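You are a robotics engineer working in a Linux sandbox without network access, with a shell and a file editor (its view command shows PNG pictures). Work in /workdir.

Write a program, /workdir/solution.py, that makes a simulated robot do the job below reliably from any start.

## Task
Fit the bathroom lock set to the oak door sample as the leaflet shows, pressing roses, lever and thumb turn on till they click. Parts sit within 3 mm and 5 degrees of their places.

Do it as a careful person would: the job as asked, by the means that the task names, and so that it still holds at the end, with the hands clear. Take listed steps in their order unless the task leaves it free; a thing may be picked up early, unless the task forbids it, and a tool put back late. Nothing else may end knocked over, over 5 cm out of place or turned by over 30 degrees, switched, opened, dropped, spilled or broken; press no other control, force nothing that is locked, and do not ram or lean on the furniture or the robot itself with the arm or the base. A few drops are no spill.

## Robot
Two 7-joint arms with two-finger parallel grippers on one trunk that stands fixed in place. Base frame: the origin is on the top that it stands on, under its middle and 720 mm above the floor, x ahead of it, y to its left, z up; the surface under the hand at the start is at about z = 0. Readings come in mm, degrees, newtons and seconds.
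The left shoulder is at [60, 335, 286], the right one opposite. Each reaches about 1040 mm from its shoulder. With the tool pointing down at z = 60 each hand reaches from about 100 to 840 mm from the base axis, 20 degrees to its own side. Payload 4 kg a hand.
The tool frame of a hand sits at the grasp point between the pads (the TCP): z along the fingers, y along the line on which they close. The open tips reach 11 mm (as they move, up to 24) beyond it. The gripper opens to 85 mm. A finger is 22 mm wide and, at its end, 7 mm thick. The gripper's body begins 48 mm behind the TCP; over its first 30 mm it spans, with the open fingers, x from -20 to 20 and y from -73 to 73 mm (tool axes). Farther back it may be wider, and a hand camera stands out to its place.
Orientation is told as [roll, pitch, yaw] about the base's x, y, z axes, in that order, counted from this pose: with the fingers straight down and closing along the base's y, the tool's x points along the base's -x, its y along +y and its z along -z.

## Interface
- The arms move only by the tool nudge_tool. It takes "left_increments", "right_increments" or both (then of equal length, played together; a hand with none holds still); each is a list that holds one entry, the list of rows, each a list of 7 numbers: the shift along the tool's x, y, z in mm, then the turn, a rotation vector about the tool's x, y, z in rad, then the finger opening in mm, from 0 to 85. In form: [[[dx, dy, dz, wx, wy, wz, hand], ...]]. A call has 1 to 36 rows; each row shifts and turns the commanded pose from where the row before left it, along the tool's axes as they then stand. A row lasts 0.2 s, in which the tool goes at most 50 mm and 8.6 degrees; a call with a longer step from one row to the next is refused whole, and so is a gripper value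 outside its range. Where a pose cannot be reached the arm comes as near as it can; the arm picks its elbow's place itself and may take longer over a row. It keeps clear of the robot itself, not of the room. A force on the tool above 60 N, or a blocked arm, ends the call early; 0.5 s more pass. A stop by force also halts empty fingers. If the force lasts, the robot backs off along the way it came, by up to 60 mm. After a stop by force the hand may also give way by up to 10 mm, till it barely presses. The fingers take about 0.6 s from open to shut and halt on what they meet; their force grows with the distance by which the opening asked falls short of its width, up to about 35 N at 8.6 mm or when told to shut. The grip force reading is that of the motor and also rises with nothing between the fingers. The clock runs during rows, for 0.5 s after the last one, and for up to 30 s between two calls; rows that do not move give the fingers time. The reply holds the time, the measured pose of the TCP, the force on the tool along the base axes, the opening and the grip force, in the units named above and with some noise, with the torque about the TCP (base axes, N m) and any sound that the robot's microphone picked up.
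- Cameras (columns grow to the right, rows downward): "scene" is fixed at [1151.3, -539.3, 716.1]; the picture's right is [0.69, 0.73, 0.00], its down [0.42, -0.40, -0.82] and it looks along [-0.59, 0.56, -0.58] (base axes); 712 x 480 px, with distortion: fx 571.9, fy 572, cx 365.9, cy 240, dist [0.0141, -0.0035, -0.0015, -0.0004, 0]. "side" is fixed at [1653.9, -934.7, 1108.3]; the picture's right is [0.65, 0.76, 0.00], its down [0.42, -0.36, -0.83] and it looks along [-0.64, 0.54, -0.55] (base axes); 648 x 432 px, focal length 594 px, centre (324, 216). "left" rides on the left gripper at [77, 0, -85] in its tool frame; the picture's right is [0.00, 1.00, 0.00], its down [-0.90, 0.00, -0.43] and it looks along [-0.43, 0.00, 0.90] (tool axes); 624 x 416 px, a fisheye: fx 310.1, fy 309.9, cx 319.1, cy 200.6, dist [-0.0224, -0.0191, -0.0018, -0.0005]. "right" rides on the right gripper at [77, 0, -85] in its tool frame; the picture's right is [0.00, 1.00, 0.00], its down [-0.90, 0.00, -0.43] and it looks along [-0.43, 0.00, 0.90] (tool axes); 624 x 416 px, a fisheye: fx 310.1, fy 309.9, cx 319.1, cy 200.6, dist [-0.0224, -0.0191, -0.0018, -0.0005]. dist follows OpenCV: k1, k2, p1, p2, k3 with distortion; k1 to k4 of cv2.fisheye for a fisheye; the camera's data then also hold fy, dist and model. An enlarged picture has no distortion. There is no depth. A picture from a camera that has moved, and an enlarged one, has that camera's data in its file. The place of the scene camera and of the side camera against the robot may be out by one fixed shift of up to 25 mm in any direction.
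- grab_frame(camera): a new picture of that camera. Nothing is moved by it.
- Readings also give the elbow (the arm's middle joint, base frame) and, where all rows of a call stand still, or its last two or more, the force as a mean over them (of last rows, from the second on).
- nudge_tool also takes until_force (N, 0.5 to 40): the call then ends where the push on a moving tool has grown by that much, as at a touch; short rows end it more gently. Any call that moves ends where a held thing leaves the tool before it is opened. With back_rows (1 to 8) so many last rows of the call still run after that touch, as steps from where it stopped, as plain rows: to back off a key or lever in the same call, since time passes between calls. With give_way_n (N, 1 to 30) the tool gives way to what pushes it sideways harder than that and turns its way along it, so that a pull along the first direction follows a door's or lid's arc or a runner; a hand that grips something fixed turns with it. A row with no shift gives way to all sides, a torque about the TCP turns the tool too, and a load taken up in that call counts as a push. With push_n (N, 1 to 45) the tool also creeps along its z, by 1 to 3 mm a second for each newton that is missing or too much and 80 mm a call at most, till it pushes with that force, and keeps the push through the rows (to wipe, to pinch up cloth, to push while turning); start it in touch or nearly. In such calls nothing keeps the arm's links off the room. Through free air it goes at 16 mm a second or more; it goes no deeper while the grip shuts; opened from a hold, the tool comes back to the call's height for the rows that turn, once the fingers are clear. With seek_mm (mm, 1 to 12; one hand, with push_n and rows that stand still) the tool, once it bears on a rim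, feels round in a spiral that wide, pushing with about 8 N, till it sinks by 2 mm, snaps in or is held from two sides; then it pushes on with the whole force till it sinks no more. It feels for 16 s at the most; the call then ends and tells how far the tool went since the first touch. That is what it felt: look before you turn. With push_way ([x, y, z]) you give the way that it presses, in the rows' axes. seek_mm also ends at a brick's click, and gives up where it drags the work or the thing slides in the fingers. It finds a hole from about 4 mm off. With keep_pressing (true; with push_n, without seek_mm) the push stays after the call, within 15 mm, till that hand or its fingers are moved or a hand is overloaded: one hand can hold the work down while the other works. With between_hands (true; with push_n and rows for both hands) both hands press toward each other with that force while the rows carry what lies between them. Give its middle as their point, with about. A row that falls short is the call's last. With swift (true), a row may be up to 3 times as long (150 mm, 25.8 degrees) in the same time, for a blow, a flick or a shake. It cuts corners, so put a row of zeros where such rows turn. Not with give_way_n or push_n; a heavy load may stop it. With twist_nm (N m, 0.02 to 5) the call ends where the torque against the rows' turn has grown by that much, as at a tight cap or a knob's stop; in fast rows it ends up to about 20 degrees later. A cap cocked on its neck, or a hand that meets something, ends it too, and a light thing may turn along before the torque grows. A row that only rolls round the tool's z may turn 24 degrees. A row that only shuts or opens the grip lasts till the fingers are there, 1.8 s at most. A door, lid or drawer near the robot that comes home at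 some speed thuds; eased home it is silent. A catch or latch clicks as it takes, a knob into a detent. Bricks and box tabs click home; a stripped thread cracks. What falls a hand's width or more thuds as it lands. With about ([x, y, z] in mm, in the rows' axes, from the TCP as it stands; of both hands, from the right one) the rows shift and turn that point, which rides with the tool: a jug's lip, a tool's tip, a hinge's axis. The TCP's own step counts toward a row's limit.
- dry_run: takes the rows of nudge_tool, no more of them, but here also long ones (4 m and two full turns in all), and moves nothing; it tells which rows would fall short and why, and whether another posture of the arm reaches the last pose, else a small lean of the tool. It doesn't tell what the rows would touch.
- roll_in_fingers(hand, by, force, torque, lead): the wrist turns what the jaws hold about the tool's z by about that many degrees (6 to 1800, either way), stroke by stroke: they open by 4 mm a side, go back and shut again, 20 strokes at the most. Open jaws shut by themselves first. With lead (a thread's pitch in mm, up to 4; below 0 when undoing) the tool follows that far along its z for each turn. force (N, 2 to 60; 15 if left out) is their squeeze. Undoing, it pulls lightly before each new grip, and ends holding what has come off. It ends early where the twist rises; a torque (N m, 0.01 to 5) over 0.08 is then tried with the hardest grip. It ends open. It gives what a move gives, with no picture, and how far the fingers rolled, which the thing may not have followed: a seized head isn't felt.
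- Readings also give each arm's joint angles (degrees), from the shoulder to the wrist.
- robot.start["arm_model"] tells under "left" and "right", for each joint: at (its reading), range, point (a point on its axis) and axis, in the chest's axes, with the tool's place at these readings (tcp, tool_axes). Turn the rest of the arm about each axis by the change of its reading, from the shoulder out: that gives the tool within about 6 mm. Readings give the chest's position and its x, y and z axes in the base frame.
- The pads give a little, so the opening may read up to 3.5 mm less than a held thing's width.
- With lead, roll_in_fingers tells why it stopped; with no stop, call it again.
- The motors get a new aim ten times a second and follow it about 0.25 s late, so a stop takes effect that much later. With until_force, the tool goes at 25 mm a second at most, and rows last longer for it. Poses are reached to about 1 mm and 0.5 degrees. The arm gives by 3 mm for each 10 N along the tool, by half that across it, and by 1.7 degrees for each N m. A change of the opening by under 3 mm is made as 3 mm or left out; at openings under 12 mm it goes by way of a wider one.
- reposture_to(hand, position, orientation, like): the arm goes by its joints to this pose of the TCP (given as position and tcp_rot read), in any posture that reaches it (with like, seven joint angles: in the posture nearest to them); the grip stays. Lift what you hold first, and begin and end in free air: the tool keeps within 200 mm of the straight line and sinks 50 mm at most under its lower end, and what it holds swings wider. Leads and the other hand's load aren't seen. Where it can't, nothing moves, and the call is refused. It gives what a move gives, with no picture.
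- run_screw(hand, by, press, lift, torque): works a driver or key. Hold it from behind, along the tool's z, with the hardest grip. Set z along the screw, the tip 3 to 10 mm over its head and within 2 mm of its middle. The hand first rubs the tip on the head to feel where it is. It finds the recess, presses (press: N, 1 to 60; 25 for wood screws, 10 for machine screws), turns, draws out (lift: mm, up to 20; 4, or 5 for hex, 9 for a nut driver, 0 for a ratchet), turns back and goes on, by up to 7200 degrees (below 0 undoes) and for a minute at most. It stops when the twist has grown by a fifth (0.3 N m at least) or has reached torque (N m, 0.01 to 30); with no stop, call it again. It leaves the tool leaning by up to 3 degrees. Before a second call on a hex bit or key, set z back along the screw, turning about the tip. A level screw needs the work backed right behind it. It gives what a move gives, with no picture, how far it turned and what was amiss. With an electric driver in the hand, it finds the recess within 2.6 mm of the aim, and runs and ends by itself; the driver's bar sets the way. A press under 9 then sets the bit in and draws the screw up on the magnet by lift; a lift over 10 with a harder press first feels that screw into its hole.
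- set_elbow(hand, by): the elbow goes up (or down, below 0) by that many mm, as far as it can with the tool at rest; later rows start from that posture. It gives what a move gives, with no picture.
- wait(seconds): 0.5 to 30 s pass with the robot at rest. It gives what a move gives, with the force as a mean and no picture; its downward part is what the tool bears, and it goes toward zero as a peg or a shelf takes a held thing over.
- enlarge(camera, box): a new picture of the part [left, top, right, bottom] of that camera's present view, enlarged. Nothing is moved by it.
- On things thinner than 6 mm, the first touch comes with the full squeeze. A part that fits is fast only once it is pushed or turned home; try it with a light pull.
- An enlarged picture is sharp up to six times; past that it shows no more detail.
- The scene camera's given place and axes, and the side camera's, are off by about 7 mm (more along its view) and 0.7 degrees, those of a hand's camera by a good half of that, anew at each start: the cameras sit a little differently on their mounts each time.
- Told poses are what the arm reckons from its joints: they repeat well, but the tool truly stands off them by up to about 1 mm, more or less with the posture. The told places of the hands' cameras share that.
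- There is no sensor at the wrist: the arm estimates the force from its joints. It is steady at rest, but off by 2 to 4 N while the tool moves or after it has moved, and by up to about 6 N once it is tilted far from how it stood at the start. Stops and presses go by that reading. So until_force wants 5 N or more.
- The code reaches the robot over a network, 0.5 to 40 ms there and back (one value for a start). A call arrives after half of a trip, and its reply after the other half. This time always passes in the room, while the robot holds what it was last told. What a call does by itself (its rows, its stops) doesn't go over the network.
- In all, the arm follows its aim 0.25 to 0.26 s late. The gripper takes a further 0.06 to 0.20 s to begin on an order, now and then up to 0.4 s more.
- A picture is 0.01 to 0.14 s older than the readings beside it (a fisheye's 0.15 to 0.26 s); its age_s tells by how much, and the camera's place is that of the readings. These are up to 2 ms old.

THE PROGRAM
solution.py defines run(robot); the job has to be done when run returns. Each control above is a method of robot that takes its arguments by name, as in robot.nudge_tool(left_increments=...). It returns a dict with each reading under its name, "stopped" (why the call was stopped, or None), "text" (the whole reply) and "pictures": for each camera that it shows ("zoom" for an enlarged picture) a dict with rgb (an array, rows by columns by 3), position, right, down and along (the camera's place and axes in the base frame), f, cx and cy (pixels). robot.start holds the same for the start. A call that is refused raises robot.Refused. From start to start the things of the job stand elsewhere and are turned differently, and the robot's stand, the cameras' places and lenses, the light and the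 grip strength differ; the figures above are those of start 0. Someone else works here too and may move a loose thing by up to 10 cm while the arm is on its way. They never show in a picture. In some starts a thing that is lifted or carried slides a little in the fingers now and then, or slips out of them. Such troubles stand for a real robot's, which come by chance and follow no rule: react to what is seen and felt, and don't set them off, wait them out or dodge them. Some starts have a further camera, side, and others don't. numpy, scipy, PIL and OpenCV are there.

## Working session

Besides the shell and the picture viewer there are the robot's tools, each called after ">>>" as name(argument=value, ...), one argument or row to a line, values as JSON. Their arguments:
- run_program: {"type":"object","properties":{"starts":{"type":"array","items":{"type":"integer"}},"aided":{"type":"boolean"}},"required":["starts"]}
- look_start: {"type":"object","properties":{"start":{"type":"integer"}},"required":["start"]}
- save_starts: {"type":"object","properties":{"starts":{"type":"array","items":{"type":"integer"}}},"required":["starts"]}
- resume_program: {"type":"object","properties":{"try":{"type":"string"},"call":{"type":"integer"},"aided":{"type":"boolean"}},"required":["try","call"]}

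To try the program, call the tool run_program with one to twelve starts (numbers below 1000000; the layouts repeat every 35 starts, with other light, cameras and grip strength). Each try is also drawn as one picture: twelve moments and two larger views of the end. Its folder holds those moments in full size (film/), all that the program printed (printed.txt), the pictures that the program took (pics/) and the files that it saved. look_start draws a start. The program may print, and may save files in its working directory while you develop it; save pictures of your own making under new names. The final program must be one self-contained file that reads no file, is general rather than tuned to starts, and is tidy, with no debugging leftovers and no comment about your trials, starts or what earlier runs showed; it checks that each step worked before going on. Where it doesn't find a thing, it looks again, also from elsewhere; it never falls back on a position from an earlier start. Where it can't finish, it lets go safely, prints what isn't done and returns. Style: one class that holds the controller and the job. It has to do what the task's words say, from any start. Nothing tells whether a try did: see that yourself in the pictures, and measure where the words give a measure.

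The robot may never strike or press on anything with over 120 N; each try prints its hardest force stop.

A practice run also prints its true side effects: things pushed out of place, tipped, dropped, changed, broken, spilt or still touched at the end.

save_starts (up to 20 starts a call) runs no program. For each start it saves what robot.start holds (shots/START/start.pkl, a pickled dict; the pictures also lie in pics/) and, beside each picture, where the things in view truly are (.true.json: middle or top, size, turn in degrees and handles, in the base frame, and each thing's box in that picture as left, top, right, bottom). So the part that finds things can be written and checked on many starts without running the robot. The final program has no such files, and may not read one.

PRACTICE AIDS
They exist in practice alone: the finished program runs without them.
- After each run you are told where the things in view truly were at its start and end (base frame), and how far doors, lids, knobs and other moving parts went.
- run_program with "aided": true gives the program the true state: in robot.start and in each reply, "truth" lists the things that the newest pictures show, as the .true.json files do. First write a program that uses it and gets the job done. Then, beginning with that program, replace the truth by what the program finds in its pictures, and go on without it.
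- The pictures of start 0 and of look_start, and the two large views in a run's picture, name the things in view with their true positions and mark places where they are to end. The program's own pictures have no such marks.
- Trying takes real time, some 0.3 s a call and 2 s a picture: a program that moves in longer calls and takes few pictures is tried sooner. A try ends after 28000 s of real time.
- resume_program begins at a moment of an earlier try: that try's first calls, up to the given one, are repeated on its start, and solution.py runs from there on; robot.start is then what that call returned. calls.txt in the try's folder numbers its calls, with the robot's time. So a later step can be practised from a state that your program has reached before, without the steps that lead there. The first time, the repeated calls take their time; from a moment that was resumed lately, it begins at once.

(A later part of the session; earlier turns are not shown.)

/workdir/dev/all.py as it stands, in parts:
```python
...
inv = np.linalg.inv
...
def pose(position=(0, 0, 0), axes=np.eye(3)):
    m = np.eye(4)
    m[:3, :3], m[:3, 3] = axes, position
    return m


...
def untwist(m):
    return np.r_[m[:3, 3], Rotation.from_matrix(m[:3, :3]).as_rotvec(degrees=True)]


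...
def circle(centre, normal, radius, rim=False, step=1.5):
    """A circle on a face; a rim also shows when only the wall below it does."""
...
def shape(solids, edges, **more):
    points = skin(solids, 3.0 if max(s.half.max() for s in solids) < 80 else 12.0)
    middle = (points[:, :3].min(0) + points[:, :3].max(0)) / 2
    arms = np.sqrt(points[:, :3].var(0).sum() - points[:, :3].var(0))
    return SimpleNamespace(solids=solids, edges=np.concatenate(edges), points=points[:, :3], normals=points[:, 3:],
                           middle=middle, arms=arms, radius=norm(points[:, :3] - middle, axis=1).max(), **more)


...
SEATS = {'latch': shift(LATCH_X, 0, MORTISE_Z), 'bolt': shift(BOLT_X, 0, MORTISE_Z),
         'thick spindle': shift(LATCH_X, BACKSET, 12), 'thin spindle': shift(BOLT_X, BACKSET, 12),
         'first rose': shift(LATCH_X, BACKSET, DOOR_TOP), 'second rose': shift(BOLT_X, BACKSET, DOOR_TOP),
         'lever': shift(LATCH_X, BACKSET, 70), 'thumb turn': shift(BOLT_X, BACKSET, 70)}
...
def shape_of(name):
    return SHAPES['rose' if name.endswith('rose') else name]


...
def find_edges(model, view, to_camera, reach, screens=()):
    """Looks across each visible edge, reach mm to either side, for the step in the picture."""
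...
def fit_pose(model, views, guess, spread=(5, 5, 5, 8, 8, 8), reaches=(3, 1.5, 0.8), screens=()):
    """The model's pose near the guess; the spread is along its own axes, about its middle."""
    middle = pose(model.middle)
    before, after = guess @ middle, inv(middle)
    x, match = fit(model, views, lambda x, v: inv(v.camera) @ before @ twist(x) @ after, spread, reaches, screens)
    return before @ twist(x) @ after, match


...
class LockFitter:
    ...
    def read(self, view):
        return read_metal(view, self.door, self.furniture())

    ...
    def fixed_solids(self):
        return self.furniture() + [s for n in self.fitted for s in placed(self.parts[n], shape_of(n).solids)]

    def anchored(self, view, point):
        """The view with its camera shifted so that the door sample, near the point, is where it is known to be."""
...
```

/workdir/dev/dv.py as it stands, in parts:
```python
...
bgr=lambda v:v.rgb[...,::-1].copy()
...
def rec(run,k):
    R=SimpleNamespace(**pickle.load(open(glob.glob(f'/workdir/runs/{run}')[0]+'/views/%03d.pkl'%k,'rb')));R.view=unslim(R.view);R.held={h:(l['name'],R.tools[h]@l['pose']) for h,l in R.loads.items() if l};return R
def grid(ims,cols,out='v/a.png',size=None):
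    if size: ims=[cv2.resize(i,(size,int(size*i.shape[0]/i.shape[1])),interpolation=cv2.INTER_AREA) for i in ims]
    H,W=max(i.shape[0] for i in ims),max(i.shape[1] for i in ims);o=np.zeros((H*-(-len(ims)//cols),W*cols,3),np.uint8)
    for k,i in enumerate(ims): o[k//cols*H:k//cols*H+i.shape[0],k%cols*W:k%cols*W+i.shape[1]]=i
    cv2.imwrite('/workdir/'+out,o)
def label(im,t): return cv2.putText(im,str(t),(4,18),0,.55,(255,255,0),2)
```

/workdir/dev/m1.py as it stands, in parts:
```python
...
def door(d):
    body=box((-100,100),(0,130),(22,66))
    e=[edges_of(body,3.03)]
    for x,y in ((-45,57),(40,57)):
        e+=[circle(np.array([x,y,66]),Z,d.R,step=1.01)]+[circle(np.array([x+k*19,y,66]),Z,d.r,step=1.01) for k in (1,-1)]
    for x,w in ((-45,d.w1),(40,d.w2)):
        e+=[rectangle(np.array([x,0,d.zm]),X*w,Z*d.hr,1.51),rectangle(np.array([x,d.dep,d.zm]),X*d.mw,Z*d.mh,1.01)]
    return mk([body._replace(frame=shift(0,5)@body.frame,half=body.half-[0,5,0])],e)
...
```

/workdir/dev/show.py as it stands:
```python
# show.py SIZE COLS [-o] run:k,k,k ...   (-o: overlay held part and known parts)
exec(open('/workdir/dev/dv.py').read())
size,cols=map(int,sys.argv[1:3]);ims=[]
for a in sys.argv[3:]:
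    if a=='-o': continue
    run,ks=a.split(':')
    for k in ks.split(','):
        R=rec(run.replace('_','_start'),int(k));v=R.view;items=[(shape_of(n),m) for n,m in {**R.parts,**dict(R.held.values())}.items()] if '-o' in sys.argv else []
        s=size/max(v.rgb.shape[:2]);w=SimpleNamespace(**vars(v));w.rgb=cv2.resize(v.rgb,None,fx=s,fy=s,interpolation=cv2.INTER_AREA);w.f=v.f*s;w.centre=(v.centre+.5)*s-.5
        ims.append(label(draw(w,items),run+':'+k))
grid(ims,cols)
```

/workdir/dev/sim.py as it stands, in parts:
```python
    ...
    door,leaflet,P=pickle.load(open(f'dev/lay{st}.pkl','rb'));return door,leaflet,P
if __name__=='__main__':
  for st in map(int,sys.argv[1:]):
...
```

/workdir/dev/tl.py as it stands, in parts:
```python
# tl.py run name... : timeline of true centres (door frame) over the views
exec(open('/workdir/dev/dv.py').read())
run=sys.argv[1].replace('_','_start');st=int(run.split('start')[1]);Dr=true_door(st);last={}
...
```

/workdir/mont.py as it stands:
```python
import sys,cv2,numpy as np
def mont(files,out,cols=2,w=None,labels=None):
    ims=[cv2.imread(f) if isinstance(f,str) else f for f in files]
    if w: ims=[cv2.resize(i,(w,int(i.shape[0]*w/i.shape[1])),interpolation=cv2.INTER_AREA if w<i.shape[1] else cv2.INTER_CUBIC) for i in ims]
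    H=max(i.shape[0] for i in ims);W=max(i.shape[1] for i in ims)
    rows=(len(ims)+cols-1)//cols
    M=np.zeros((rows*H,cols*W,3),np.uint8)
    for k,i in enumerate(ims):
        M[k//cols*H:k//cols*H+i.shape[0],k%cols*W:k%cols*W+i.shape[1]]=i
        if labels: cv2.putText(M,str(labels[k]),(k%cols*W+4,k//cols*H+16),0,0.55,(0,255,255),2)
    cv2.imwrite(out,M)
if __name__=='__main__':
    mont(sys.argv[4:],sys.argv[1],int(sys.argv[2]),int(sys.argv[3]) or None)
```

View /workdir/v/a.png

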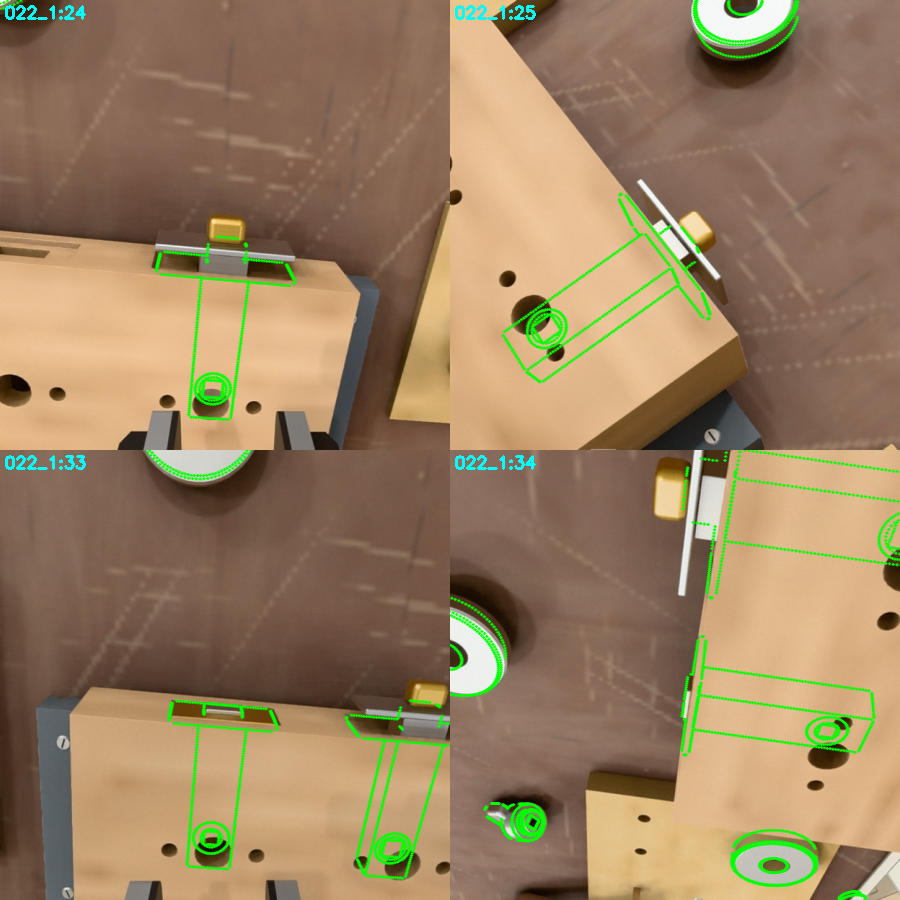

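```bash
cd /workdir && export OMP_NUM_THREADS=1 OPENBLAS_NUM_THREADS=1; cat > dev/t10.py <<'E'
exec(open('/workdir/dev/dv.py').read())
def fitter(R):
    s=LockFitter.__new__(LockFitter);s.door,s.leaflet,s.parts,s.fitted=R.door,R.leaflet,dict(R.parts),list(R.fitted)
    s.loads={h:(SimpleNamespace(**l) if l else None) for h,l in R.loads.items()};s.tool=lambda h:R.tools[h];s.random=np.random.default_rng(0)
    return s
if __name__=='__main__':
    run,name=sys.argv[1].replace('_','_start'),sys.argv[2];Rs=[rec(run,int(k)) for k in sys.argv[3:]];s=fitter(Rs[0])
    views=[s.anchored(s.read(R.view),R.point) for R in Rs];model,seat=shape_of(name),s.door@SEATS[name]
    for short in range(0,24,2):
        p,m=fit_pose(model,views,seat@pose(-short*model.way),(2,2,2,2,2,3),(2.5,1.2,.7),s.fixed_solids())
        print(short,'%.2f'%m,untwist(inv(seat)@p),[len(find_edges(model,v,inv(v.camera)@p,1,s.fixed_solids()).points) for v in views])
E
python dev/t10.py 022_1 latch 24 25; sed -n '/def fitter/,/return s/p' dev/t10.py >> dev/dv.py
```

```text
0 0.36 [-0.96 -0.29 -0.89 -0.51  0.8   0.28] [81, 23]
2 0.39 [ 0.82 -1.89 -1.35 -1.37 -0.39  0.11] [106, 71]
4 0.31 [ 0.83 -3.63  1.94 -2.67 -0.91 -0.12] [151, 91]
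6 0.16 [ 0.63 -5.82  1.34 -0.76 -1.99  0.72] [155, 128]
8 0.26 [ 0.48 -7.54 -0.62 -0.89 -1.07  0.19] [158, 168]
10 0.40 [ 0.12 -9.77 -0.85  0.41  0.12  0.26] [143, 173]
12 0.24 [ -0.38 -10.7   -0.46   0.1    0.5   -2.17] [143, 174]
14 0.23 [ -0.1  -13.46   0.37  -2.32  -0.35   0.18] [167, 182]
16 0.07 [  0.   -15.52  -0.44  -0.04  -0.2    0.08] [143, 185]
18 0.11 [  0.04 -17.62  -1.09   3.14  -0.12   0.33] [138, 191]
20 0.10 [  0.04 -18.43  -0.34  -0.3    0.05   0.36] [149, 193]
22 0.08 [  0.28 -22.22  -1.13   1.15  -0.22   0.48] [154, 202]
```

```bash
cd /workdir && for s in 7; do echo == $s; grep -v check_load runs/022_start$s/log.txt | cut -c1-150 | sed -n '20,200p' | grep -v "grip \|align \|plan_pick" ; done
```

```text
== 7
 226 c119 fit_part latch v17-27 
 235 c125  locate bolt v28-29   err [-0.5 -0.1 -0.4] tilt 9/10 yaw -0
 256 c135  pick bolt v30-30 None m0.55
 283 c149  hand_over right v31-32 
 314 c166   slide_in left  0.3769694675254413
 324 c173    feel left  True short [-0.4  4.2  0.2] F [-0.3 -1.5  0.3]
 326 c174    feel left  True short [-0.2  9.7  0.2] F [-0.8 -0.9  1. ]
 328 c176   push left bolt  
 328 c176  insert left v33-36 
 340 c184  examine bolt v37-38 m0.50 [-0.1  0.1  0.9] err [-0.6  0.1  0.2] tilt 1/180 yaw 1
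 340 c184 fit_part bolt v28-38 
 349 c190  locate thick spindle v39-40   err [-0.7 -0.4 -0.3] tilt 1/0 yaw 0
 364 c199  pick thick spindle v41-41 None m0.35
 386 c214   slide_in right  0.9129269072475464
 388 c216  insert right v42-45 
 402 c225  examine thick spindle v46-47 False m0.24
 434 c247  survey  v48-54 thin sp[-325.    0.   42.] bolt[40. 36. 44.] latch[-46.  30.  46.] first r[ -55. -168.   12.] second [ 15. -63.  16.] lever[
 459 c253  locate thick spindle v55-56   err [413.7  47.  -35.8] tilt 90/0 yaw -27
 469 c259   locate lever v57-58   err [-1.  -0.4  1.1] tilt 118/120 yaw -1
 477 c262   !! pick lever it is not where it was
 477 c262  !! clear_away lever it is not where it was
 492 c269  locate thick spindle v60-61   err [415.5  46.1 -32.4] tilt 90/0 yaw -26
 502 c275   locate lever v62-63   err [-0.8  1.4  0.6] tilt 119/120 yaw -0
 516 c283   pick lever v64-64 None m0.26
 524 c288   put_down left  
 524 c288  clear_away lever v62-64 
 534 c294  !! locate thick spindle it is no longer where it was
 548 c301  examine thick spindle v67-68 m0.34 [-0.2  0.7  1.8] err [-0.4 -0.2  0.1] tilt 0/0 yaw -88
 548 c301 fit_part thick spindle v39-68 
 556 c307  locate thin spindle v69-70   err [-0.1  0.4 -0.2] tilt 0/0 yaw 0
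 568 c315  pick thin spindle v71-71 None m0.34
 600 c343  !! insert left it does not stay in line with its seat
 629 c365    feel left  True short [  0.4  -0.2 -57.3] F [-0.7 -0.6  1.4]
 636 c366       > nudge_tool  |  row 3 (left hand): it sank and bears again, or is held from two sides
 636 c366    seek left  None short  F [-0.7  1.   1.2]
 637 c367    feel left  True short [ -0.4   0.1 -42.1] F [-0.3  1.   0.9]
 654 c368    seek left  None short  F [-2.9  2.6  8.5]
 654 c368   slide_in left  39.98293247238565
 656 c370  !! insert left it stops 40 mm short
 683 c392    feel left  True short [ -0.5   0.5 -47.5] F [-1.6  0.2  1.1]
 690 c393       > nudge_tool  |  row 3 (left hand): it sank and bears again, or is held from two sides
 690 c393    seek left  None short  F [0.  0.3 1.8]
 691 c394    feel left  True short [ -0.3   0.1 -32.9] F [0.3 0.1 0.6]
 708 c395    seek left  None short  F [ 0.1 -0.3  9.5]
 709 c396    feel left  True short [  0.1  -1.  -30.2] F [1.1 0.1 1.5]
 726 c397    seek left  None short  F [ 6.1 -1.5  8.4]
 726 c397   slide_in left  27.377832684171906
 729 c399  !! insert left it stops 27 mm short
 761 c426    feel left  True short [ -0.    0.4 -23.7] F [-0.5  1.6  0. ]
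 778 c427       > nudge_tool  |  row 3 (left hand): it sank and bears again, or is held from two sides
 778 c427    seek left  None short  F [1.7 0.9 0.8]
 779 c428    feel left  True short [ -0.1   0.3 -16.6] F [0.8 1.1 1.3]
 786 c429       > nudge_tool  |  row 3 (left hand): it sank and bears again, or is held from two sides
 786 c429    seek left  None short  F [ 0.3 -0.1  2. ]
 786 c429   slide_in left  -7.33537313106309
 788 c431  insert left v94-101 
 800 c439  !! locate thin spindle it is no longer where it was
 814 c446  examine thin spindle v104-105 m0.41 [4.1 1.3 1.9] err [ 0.2  4.8 -5.6] tilt 2/1 yaw 86
 819 c449  !! pick thin spindle it is not where it was
 830 c456  examine thin spindle v107-108 m0.39 [0.8 0.4 2.4] err [ 0.6  4.6 -8.9] tilt 1/1 yaw 87
 830 c456 fit_part thin spindle v69-108 
 843 c463  locate first rose v109-110   err [ 0.8  0.9 -0.3] tilt 1/0 yaw 58
 857 c471  pick first rose v111-111 None m0.54
 867 c477  find_lugs right v112-113 ratio 2.05 err [ 0.5  0.9 -0.7] tilt 49/49 yaw -1
 892 c490   spindle_top thick spindle  [-0.7 -0.7 80. ]
 894 c492   slide_in right  -0.7483096466022702
 897 c494    feel right  True short [-0.2  0.3 -9.5] F [-1.3 -1.5 -1.1]
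 904 c495       > nudge_tool  | row 3 (right hand): it sank and bears again, or is held from two sides
 904 c495    seek right  None short  F [-1.4 -0.2  0.7]
 904 c495   slide_in right  1.0433735609669856
 905 c496   feel right  True short [ 0.  -0.1 -9.7] F [-1.1 -0.7  0.6]
 908 c497   feel right  True short [  0.1  -0.5 -13. ] F [-1.5 -0.3  0.6]
 914 c500  insert right v114-117 
 924 c507  examine first rose v118-119 m0.41 [1.7 0.5 0.2] err [-0.   0.9  0.4] tilt 0/0 yaw 0
 937 c513   feel left  True short [ 0.5  0.  -4.7] F [-1.3 -0.1  1.6]
 939 c514   feel left  True short [  0.1   0.2 -13. ] F [-0.6 -0.2  1.3]
 942 c515      > nudge_tool snap |  12 (left hand): the force on the tool changed by as much as was asked
 942 c515   feel left  True short [  0.2   0.4 -16.1] F [-1.   1.7  1.4]
 944 c517  push left first rose  
 951 c523  examine first rose v120-121 m0.38 [0.4 0.1 0.3] err [-0.2  0.4  0.2] tilt 0/0 yaw -0
 951 c523 fit_part first rose v109-121 
 964 c530  locate second rose v122-123   err [ 1.  -0.1 -0.5] tilt 0/0 yaw -73
 979 c538  pick second rose v124-124 None m0.57
 991 c544  find_lugs right v125-126 ratio 5.28 err [ 0.2  1.1 -0.3] tilt 70/70 yaw -0
1018 c559   spindle_top thin spindle  [ 0.  0. 72.]
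1020 c561   slide_in right  -0.6038266234259488
1022 c563    feel right  True short [  0.2  -0.1 -10.8] F [-0.6 -0.3  1.1]
1029 c564       > nudge_tool  | row 3 (right hand): it sank and bears again, or is held from two sides
1029 c564    seek right  None short  F [-1.1  0.3  1.3]
1029 c564   slide_in right  1.3959599604435555
1031 c565   feel right  True short [ 0.  -0.  -9.7] F [-1.   0.   1.3]
1036 c567      > nudge_tool snap | None
1040 c569  insert right v127-130 
1057 c578  examine second rose v131-132 m0.37 [0.2 0.1 0.3] err [-0.3  0.5  0.1] tilt 0/0 yaw 1
1057 c578 fit_part second rose v122-132 
1066 c584  locate lever v133-134   err [1.  0.7 0.9] tilt 93/93 yaw 7
1081 c592  pick lever v135-135 None m0.27
1105 c605  hand_over right v136-137 
1130 c619   spindle_top thick spindle  [-0.5 -0.2 79.9]
1132 c621   slide_in left  -1.0531066509059825
1134 c623   slide_in left  1.6702072485654103
1136 c624   feel left  True short [ -0.7  -0.4 -13. ] F [-1.4  1.7  1.2]
1138 c625   feel left  True short [ -0.6  -0.1 -13. ] F [-1.1  2.3  0.9]
1141 c626      > nudge_tool snap |  10 (left hand): the force on the tool changed by as much as was asked
1141 c626   feel left  True short [  0.2  -0.1 -15. ] F [-3.5  4.2  1.1]
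1144 c628  insert left v138-141 
1158 c637  examine lever v142-143 m0.28 [5.2 0.5 2.5] err [0.1 0.1 6.8] tilt 2/0 yaw 0
1170 c645     > nudge_tool pop | None
1170 c645  pick lever v144-144 None m0.39
1192 c663   spindle_top thick spindle  [-0.7 -0.9 80. ]
1194 c665   slide_in left  -0.9182754976119379
1196 c667    feel left  True short [-0.5  0.3 -6.2] F [-0.7  1.1 -1.1]
1204 c668       > nudge_tool  |  row 3 (left hand): it sank and bears again, or is held from two sides
1204 c668    seek left  None short  F [-1.7 -0.9 -0.2]
1204 c668   slide_in left  1.5494403081951749
1206 c669   feel left  True short [ 0.   0.2 -9.8] F [-2.1 -0.2  0.5]
1208 c670   feel left  True short [ -0.3   0.3 -12.9] F [-3.3  1.1  1.6]
1211 c671      > nudge_tool snap |  11 (left hand): the force on the tool changed by as much as was asked
1211 c671   feel left  True short [  1.2   2.4 -14.1] F [-2.   1.1  0.3]
1213 c673  insert left v145-150 
1227 c681  examine lever v151-152 False m0.19
1256 c702  survey  v153-159 bolt[40. 36. 44.] latch[-46.  30.  46.] first r[-45.  57.  66.] second [40. 57. 66.] thick s[-45.  56.  52.] thin sp[41. 5
1279 c707  !! locate lever neither hand can get a look at it
1314 c720  !! locate lever it is no longer where it was
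1330 c728  examine lever v164-165 False m0.24
1395 c768  survey  v166-178 bolt[40. 36. 44.] latch[-46.  30.  46.] first r[-45.  57.  66.] second [40. 57. 66.] thick s[-45.  56.  52.] thin sp[41. 5
1407 c775  examine lever v179-180 False m0.25
1498 c826  survey  v181-196 bolt[40. 36. 44.] latch[-46.  30.  46.] first r[-45.  57.  66.] second [40. 57. 66.] thick s[-45.  56.  52.] thin sp[41. 5
1510 c833  examine lever v197-198 False m0.24
1557 c860  survey  v199-207 bolt[40. 36. 44.] latch[-46.  30.  46.] first r[-45.  57.  66.] second [40. 57. 66.] thick s[-45.  56.  52.] thin sp[41. 5
1566 c866  locate lever v208-209   err [-7.7  0.   4.9] tilt 29/0 yaw 0
1581 c875  !! pick lever the fingers did not get it
1592 c882  locate lever v211-212   err [-0.4  0.4  3.3] tilt 1/0 yaw -0
1606 c890     > nudge_tool pop | None
1606 c890  pick lever v213-213 None m0.36
1624 c903   spindle_top thick spindle  [-1.  -0.5 79.9]
1626 c905   slide_in left  -0.6845210646166803
1628 c907    feel left  True short [-0.4 -0.  -6. ] F [ 0.  -0.4 -1.3]
1646 c908    seek left  None short  F [0.3 0.5 4.2]
1646 c908   slide_in left  1.3018334523613584
1647 c909   feel left  True short [-0.  -0.2 -9.9] F [0.2 1.  0.7]
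1650 c910   feel left  True short [  0.2  -0.5 -12.9] F [0.9 0.2 1.2]
1653 c911      > nudge_tool snap |  11 (left hand): the force on the tool changed by as much as was asked
1653 c911   feel left  True short [  0.7  -0.9 -14.6] F [-0.4  0.8  0.6]
```

```bash
cd /workdir && export OMP_NUM_THREADS=1 OPENBLAS_NUM_THREADS=1; python dev/show.py 330 4 022_7:142,143,151,152,164,165,46,47,104,105,107,108
```

```text
(no output)
```

View /workdir/v/a.png

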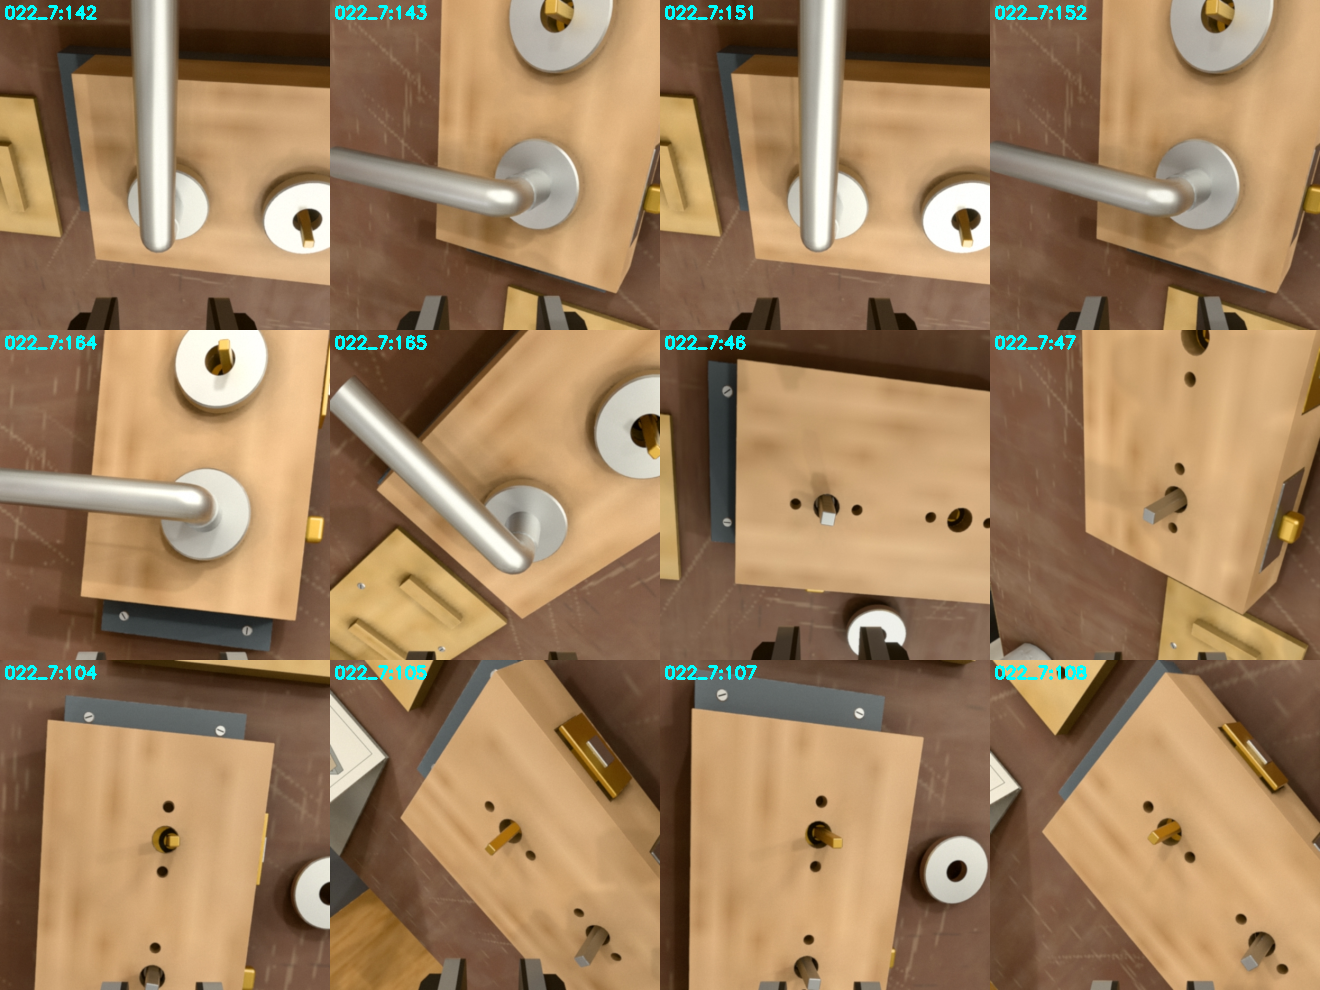

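```bash
cd /workdir && export OMP_NUM_THREADS=1 OPENBLAS_NUM_THREADS=1; cat >> dev/dv.py <<'E'
def votes(v,model,m,screens=(),size=500,reach=.7):
    e=find_edges(model,v,inv(v.camera)@m,reach,screens);k=size/max(v.rgb.shape[:2]);im=cv2.resize(bgr(v),None,fx=k,fy=k,interpolation=cv2.INTER_AREA)
    if e is None: return im
    soft=max(.22*reach,.9*e.pixel);w=(e.strength/(1+(e.offsets/soft)**2)**2).max(1)
    for u,a in zip(e.uv,w): cv2.circle(im,tuple((((u+.5)*k-.5)*16).astype(int)),16,(0,int(min(255,a*500)),int(max(0,255-a*500))),-1,cv2.LINE_AA,4)
    return label(im,'%.2f'%w.mean())
E
cat > dev/t11.py <<'E'
exec(open('/workdir/dev/dv.py').read())
run,name=sys.argv[1].replace('_','_start'),sys.argv[2];Rs=[rec(run,int(k)) for k in sys.argv[3:]];s=fitter(Rs[0])
views=[s.anchored(s.read(R.view),R.point) for R in Rs];model,seat=shape_of(name),s.door@SEATS[name]
p,m=fit_pose(model,views,seat,(2,2,2,2,2,3),(2.5,1.2,.7),s.fixed_solids());print(m,untwist(inv(seat)@p),[v.slack for v in views],[v.f for v in views],[v.rgb.shape for v in views])
grid([votes(v,model,x,s.fixed_solids(),520) for x in (seat,p) for v in views],len(views))
E
python dev/t11.py 022_7 lever 164 165
```

```text
0.23326987703410743 [ 0.27 -0.14  0.81 -0.54 -0.75 -0.75] [0.2, 0.2] [929.9, 929.9] [(624, 624, 3), (624, 624, 3)]
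```

View /workdir/v/a.png

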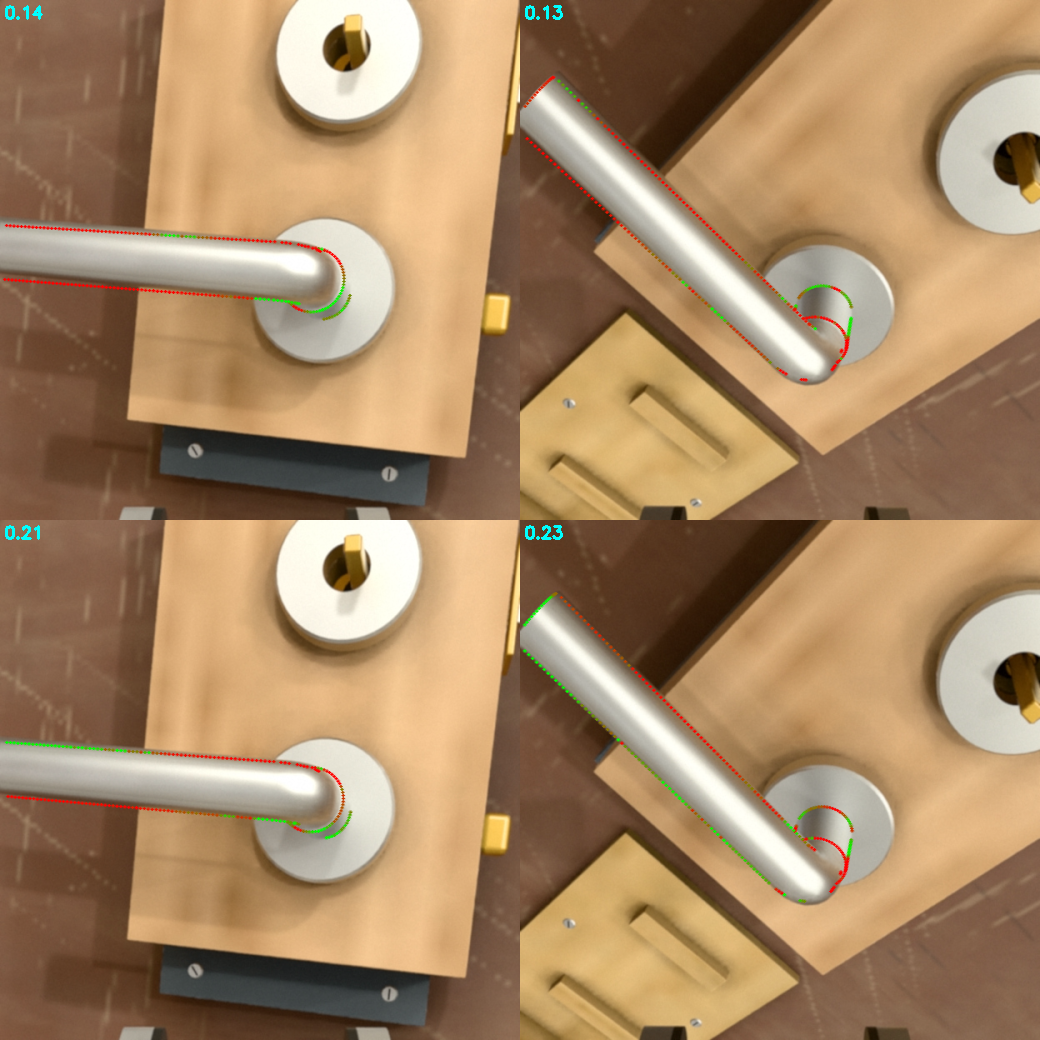

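```bash
cd /workdir && for s in 0 5 12 14; do echo == $s; awk '/fit_part bolt/{f=1} /fit_part thin/{f=0} f' runs/022_start$s/log.txt | cut -c1-140 | grep -v "grip \|align \|plan_pick\|slide_in\|locate" | sed 's/ \+/ /g' | head -$([ $s = 0 -o $s = 14 ] && echo 22 || echo 40); done
```

```text
== 0
 289 c154 fit_part bolt v26-34 
 315 c169 pick thick spindle v37-37 None m0.47
 326 c177 check_load right m0.43 change [ 0.2 0.2 8.4 0.8 -1. -12.4] gap 8.2 err [ 1.1 0.9 -9.1] tilt 1/1 yaw -78
 331 c182 check_load right m0.45 change [ 1.1 0.6 0.4 -0.1 0.3 -8.6] gap 8.2 err [ 1.7 1.9 -8.9] tilt 0/0 yaw -69
 336 c187 check_load right m0.35 change [ 0.8 0.5 -1. 0.3 -0.3 -6.6] gap 8.2 err [ 2.7 2.2 -7.9] tilt 1/0 yaw -62
 341 c192 check_load right m0.36 change [-7.1 -3.7 0.8 -0.5 0.5 17.6] gap 8.2 err [-1.9 -5.3 -8.5] tilt 1/1 yaw -81
 346 c197 check_load right m0.34 change [ 7.5 0.6 0.7 -0.3 0.2 2.4] gap 8.2 err [ 0.6 1.8 -9.5] tilt 0/0 yaw -83
 348 c198 !! insert right it does not stay in line with its seat
 364 c208 check_load right m0.37 change [-0.9 -1. -1.2 1. -1. 2. ] gap 8.2 err [ 0. 1.2 -8.7] tilt 1/0 yaw -85
 369 c213 check_load right m0.48 change [ 0.3 1.3 1.4 -0.5 0.6 -10.2] gap 8.2 err [ 1.6 1. -9.5] tilt 1/1 yaw -74
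 373 c218 check_load right m0.40 change [ 1.1 0.1 -1.4 0.2 -0.1 -8.2] gap 8.2 err [ 2. 1.8 -8.9] tilt 0/0 yaw -66
 378 c223 check_load right m0.31 change [ 1.1 0.2 -0.4 0.3 -0.3 -6.6] gap 8.2 err [ 3.5 2.7 -7.6] tilt 0/0 yaw -59
 382 c228 check_load right m0.34 change [ 1.1 0. -1.5 -0.4 0.3 4.8] gap 8.2 err [ 3.7 2.8 -6.5] tilt 0/0 yaw -65
 385 c229 !! insert right it does not stay in line with its seat
 401 c239 check_load right m0.36 change [-2.3 -0.3 1.5 -0. 0.1 3.1] gap 8.2 err [ 1.9 1.6 -8.3] tilt 0/0 yaw -67
 406 c244 check_load right m0.43 change [-0. 0.2 1.1 0.1 -0. 1.6] gap 8.2 err [ 1.7 1.4 -9.1] tilt 0/0 yaw -69
 411 c247 feel right True short [ -0. -0.4 -30.8] F [0.8 0.2 0.5]
 428 c248 seek right None short F [ 2.1 -1.1 7.1]
 430 c249 feel right True short [ 0. -1. -28.4] F [3. 0.7 0.1]
 447 c250 seek right None short F [2. 0.5 8.5]
 448 c251 feel right True short [ 0.2 0.4 -26.1] F [2. 0.7 0.9]
 465 c252 seek right None short F [1.5 0.9 6.7]
== 5
 360 c181 fit_part bolt v29-37 
 380 c195 pick thick spindle v40-40 None m0.42
 392 c202 check_load left m0.41 change [-0.3 -0.9 0.8 0.1 0.5 0.6] gap 8.0 err [-0.7 -0.3 -1. ] tilt 1/1 yaw 89
 396 c207 check_load left m0.39 change [-0.4 0.6 0.4 -1.1 -0.3 -0.3] gap 8.0 err [ 0.4 1.1 -1.1] tilt 1/1 yaw 89
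 405 c212 insert left v41-44 
 418 c220 examine thick spindle v45-46 m0.47 [0.1 0.3 0.5] err [-0.1 -0.3 0.8] tilt 0/0 yaw 90
 418 c220 fit_part thick spindle v38-46 
 438 c234 pick thin spindle v49-49 None m0.44
 449 c240 check_load left m0.43 change [-0.3 0. -1.2 -1.1 -0.1 -6. ] gap 6.1 err [-0.5 0.2 1.5] tilt 0/1 yaw 6
 453 c245 check_load left m0.43 change [ 0. 0.4 0.4 -0.4 -0.1 -0. ] gap 6.1 err [-0.4 0.2 1.5] tilt 0/0 yaw 6
 460 c248 feel left True short [-0.4 0.1 -1.9] F [-0.6 0.1 2.3]
 462 c250 insert left v50-53 
 472 c257 examine thin spindle v54-55 m0.32 [0.2 0.2 2. ] err [-0.2 -0.5 0.9] tilt 0/0 yaw 8
== 12
 278 c150 fit_part bolt v26-34 
 298 c161 !! pick thick spindle it is not where it was
 326 c177 pick thick spindle v40-40 None m0.22
 338 c184 check_load right m0.39 change [-2.1 0.6 -1.2 0.7 -1.8 -3.9] gap 8.0 err [-1. 0. 1.3] tilt 2/2 yaw -86
 343 c189 check_load right m0.38 change [-0.3 0.2 -0.1 0.1 -0. -0. ] gap 8.0 err [-0.6 0.8 1.4] tilt 0/0 yaw -86
 352 c194 insert right v41-44 
 366 c202 examine thick spindle v45-46 m0.30 [-0.9 1.6 2.9] err [ 0.2 0.2 -0.5] tilt 1/0 yaw -89
 366 c202 fit_part thick spindle v35-46 
 390 c217 pick thin spindle v49-49 None m0.35
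 401 c224 check_load left m0.59 change [-9.6 0.9 1.6 0.1 -1.9 -1.8] gap 6.1 err [-0.5 8.5 -2.5] tilt 2/0 yaw -88
 406 c229 check_load left m0.41 change [ 1.3 -0.2 0.6 0. 1.7 -0.1] gap 6.1 err [-0.5 8.2 -2.9] tilt 2/2 yaw -88
 410 c232 feel left True short [ 0.2 -0.6 -51.9] F [0.3 0.1 3.4]
 427 c233 seek left None short F [-0.4 0.6 7.5]
 429 c235 !! insert left it stops 50 mm short
 443 c244 check_load left m0.58 change [-0.1 -0.1 0.1 0.1 0.9 -0.2] gap 6.1 err [ 0. 9.1 -3.9] tilt 1/1 yaw -88
 448 c249 check_load left m0.38 change [ 1.7 0.2 0.1 -0. 0.7 -0.2] gap 6.1 err [-0.8 7.7 -3. ] tilt 1/1 yaw -88
 452 c252 feel left True short [ -0.2 0.5 -51.3] F [1.3 0.8 2.5]
 469 c253 seek left None short F [-0.4 0.3 9.4]
 471 c255 !! insert left it stops 49 mm short
 486 c264 check_load left m0.66 change [ 2.7 0.1 -0.7 -0. 3.1 0.2] gap 6.1 err [-0.2 9.9 -4.1] tilt 3/5 yaw -88
 490 c269 check_load left m0.36 change [10.9 0.8 -4.9 0.9 2.3 6. ] gap 6.1 err [-0.4 0.1 -0.4] tilt 2/3 yaw 86
 495 c274 check_load left m0.40 change [-7.8 -0.2 0.9 -0.2 0.2 0.9] gap 6.1 err [-0.4 8.4 0.2] tilt 0/0 yaw 85
 499 c279 check_load left m0.43 change [-0.4 0.3 0.6 -0.1 -0. -1.3] gap 6.1 err [-1.3 8. -0. ] tilt 0/0 yaw 86
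 503 c282 feel left True short [ -0. -0.2 -54. ] F [2.2 1. 2.2]
 511 c283 > nudge_tool | row 3 (left hand): it sank and bears again, or is held from two sides
 511 c283 seek left None short F [0.3 1.3 1.6]
 512 c284 feel left True short [ -0.2 -0. -39.2] F [0.1 1.2 1.1]
 521 c285 > nudge_tool | row 3 (left hand): it sank and bears again, or is held from two sides
 521 c285 seek left None short F [0.7 0.2 0.3]
 522 c286 feel left True short [ -0.3 0.4 -23.6] F [ 0.6 0.1 -0.5]
 528 c287 > nudge_tool | row 3 (left hand): it sank and bears again, or is held from two sides
 528 c287 seek left None short F [0.6 0.6 1.7]
 530 c289 insert left v58-65 
 557 c304 examine thin spindle v68-69 m0.41 [0.1 0.3 1.1] err [-0.1 0.1 0.4] tilt 1/1 yaw 87
== 14
 306 c155 fit_part bolt v26-34 
 334 c171 > nudge_tool | stopped in row 7 (right hand): the held thing left the tool
 334 c171 !! pick thick spindle the right hand did not arrive: stopped in row 7 (right hand): the held thing left the tool; the commanded p
 346 c178 examine thick spindle v38-39 False m0.11
 373 c199 survey v40-46 thin sp[-325. -0. 42.] bolt[39. 36. 44.] latch[-45. 31. 43.] first r[ 26. -75. 15.] second [ -7. 156. 16.]
 489 c248 !! fit_part thick spindle The thick spindle could not be fitted.
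 489 c248 END cpu 110
```

```bash
cd /workdir && grep -h "examine" runs/022_*/log.txt | sed 's/ \+/ /g' | cut -d' ' -f4- | sed 's/^examine //' | sort | cut -c1-90 | grep -v "^c[0-9]" | awk '{print}' | head -70; grep -h " pick " runs/022_*/log.txt | grep -o "pick .* m0\.[0-9]*" | sed 's/ v[0-9-]* None//' | sort | tr '\n' ';'
```

```text
bolt v33-34 m0.59 [-0. 0.4 1.9] err [-1.2 -0.1 0.6] tilt 2/0 yaw 1
bolt v33-34 m0.60 [-0. 0.5 1.3] err [-0.9 -0.2 -0.4] tilt 1/0 yaw 1
bolt v33-34 m0.60 [-0.3 0.1 0.2] err [ 0. 0.6 -0.1] tilt 0/0 yaw -0
bolt v33-34 m0.63 [-0.2 0.2 0.3] err [-0.8 0.2 -0.2] tilt 0/0 yaw 0
bolt v36-37 m0.56 [-0.2 0.2 1.3] err [-0.5 -0.5 -0. ] tilt 1/0 yaw -0
bolt v37-38 m0.50 [-0.1 0.1 0.9] err [-0.6 0.1 0.2] tilt 1/180 yaw 1
first rose v118-119 m0.41 [1.7 0.5 0.2] err [-0. 0.9 0.4] tilt 0/0 yaw 0
first rose v120-121 m0.38 [0.4 0.1 0.3] err [-0.2 0.4 0.2] tilt 0/0 yaw -0
first rose v65-66 m0.56 [1.5 0.4 0.1] err [-0.3 0.3 0.7] tilt 0/0 yaw -0
first rose v67-68 m0.58 [0.4 0.1 0.1] err [-0.2 -0. 0.5] tilt 0/0 yaw -1
first rose v73-74 False m0.03
first rose v91-92 m0.39 [1.8 0.5 0.5] err [-0.2 0.8 0.6] tilt 0/0 yaw 0
first rose v93-94 m0.44 [0.4 0. 0.2] err [-0.4 0.4 0.2] tilt 0/0 yaw 0
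latch v24-25 m0.36 [0.3 1.3 1.1] err [-1.8 10. -1. ] tilt 1/0 yaw 1
latch v24-25 m0.37 [2.8 0.4 1. ] err [ 0.1 -2.4 0.6] tilt 1/0 yaw 0
latch v24-25 m0.40 [-0.4 2. 2.7] err [-1.6 0.8 -0.5] tilt 3/0 yaw 1
latch v24-25 m0.48 [-0.1 0.5 1.1] err [ 0.3 0.5 -0.8] tilt 1/0 yaw 0
latch v24-25 m0.50 [0.3 1.1 0.7] err [0.4 0.5 1.3] tilt 1/0 yaw 0
latch v26-27 m0.48 [0.6 1.9 0.8] err [-0.8 -0.2 2.4] tilt 1/0 yaw -0
latch v27-28 m0.51 [0.3 0.6 1.1] err [-0.6 -0.2 1.7] tilt 1/0 yaw 0
lever v102-103 m0.32 [0.6 0.3 1.4] err [-0.1 -0.3 2.2] tilt 1/0 yaw 0
lever v117-118 False m0.26
lever v135-136 m0.28 [1.1 1.1 1. ] err [0.6 1. 1.8] tilt 1/0 yaw -0
lever v142-143 m0.28 [5.2 0.5 2.5] err [0.1 0.1 6.8] tilt 2/0 yaw 0
lever v151-152 False m0.19
lever v164-165 False m0.24
lever v179-180 False m0.25
lever v197-198 False m0.24
lever v218-219 False m0.25
lever v242-243 False m0.24
lever v260-261 False m0.26
lever v269-270 False m0.26
lever v278-279 False m0.23
lever v84-85 False m0.05
second rose v104-105 m0.37 [1.5 0.2 0.4] err [-0.3 0.4 0.3] tilt 0/0 yaw -1
second rose v106-107 m0.43 [0.3 0.2 0.2] err [-0.5 0.5 0.1] tilt 0/0 yaw -0
second rose v131-132 m0.37 [0.2 0.1 0.3] err [-0.3 0.5 0.1] tilt 0/0 yaw 1
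second rose v78-79 m0.61 [1.4 0.1 0.2] err [-0.1 -0.1 0.6] tilt 0/0 yaw -1
second rose v80-81 m0.58 [0.3 0.1 0.1] err [-0.2 -0.2 0.5] tilt 0/0 yaw 0
thick spindle v38-39 False m0.11
thick spindle v45-46 m0.30 [-0.9 1.6 2.9] err [ 0.2 0.2 -0.5] tilt 1/0 yaw -89
thick spindle v45-46 m0.47 [0.1 0.3 0.5] err [-0.1 -0.3 0.8] tilt 0/0 yaw 90
thick spindle v46-47 False m0.24
thick spindle v67-68 m0.34 [-0.2 0.7 1.8] err [-0.4 -0.2 0.1] tilt 0/0 yaw -88
thin spindle v104-105 m0.41 [4.1 1.3 1.9] err [ 0.2 4.8 -5.6] tilt 2/1 yaw 86
thin spindle v107-108 m0.39 [0.8 0.4 2.4] err [ 0.6 4.6 -8.9] tilt 1/1 yaw 87
thin spindle v54-55 m0.32 [0.2 0.2 2. ] err [-0.2 -0.5 0.9] tilt 0/0 yaw 8
thin spindle v68-69 m0.41 [0.1 0.3 1.1] err [-0.1 0.1 0.4] tilt 1/1 yaw 87
thumb turn v115-116 m0.45 [0.2 0.2 0.8] err [-0.2 -0.2 0.9] tilt 0/0 yaw -0
thumb turn v146-147 m0.27 [-0. 0.2 1.5] err [-0.5 0.3 0.3] tilt 0/0 yaw -1
pick bolt m0.50;pick bolt m0.55;pick bolt m0.56;pick bolt m0.58;pick bolt m0.60;pick bolt m0.61;pick first rose m0.54;pick first rose m0.56;pick first rose m0.60;pick first rose m0.69;pick latch m0.45;pick latch m0.48;pick latch m0.51;pick latch m0.56;pick latch m0.60;pick latch m0.61;pick lever m0.22;pick lever m0.24;pick lever m0.26;pick lever m0.27;pick lever m0.28;pick lever m0.32;pick lever m0.36;pick lever m0.36;pick lever m0.39;pick second rose m0.54;pick second rose m0.57;pick second rose m0.68;pick thick spindle m0.22;pick thick spindle m0.35;pick thick spindle m0.42;pick thick spindle m0.45;pick thick spindle m0.47;pick thin spindle m0.34;pick thin spindle m0.35;pick thin spindle m0.44;pick thumb turn m0.39;pick thumb turn m0.53;
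```

```bash
cd /workdir && export OMP_NUM_THREADS=1 OPENBLAS_NUM_THREADS=1; python dev/show.py 440 3 -o 022_12:50,51,53 022_0:38,39,41
```

```text
(no output)
```

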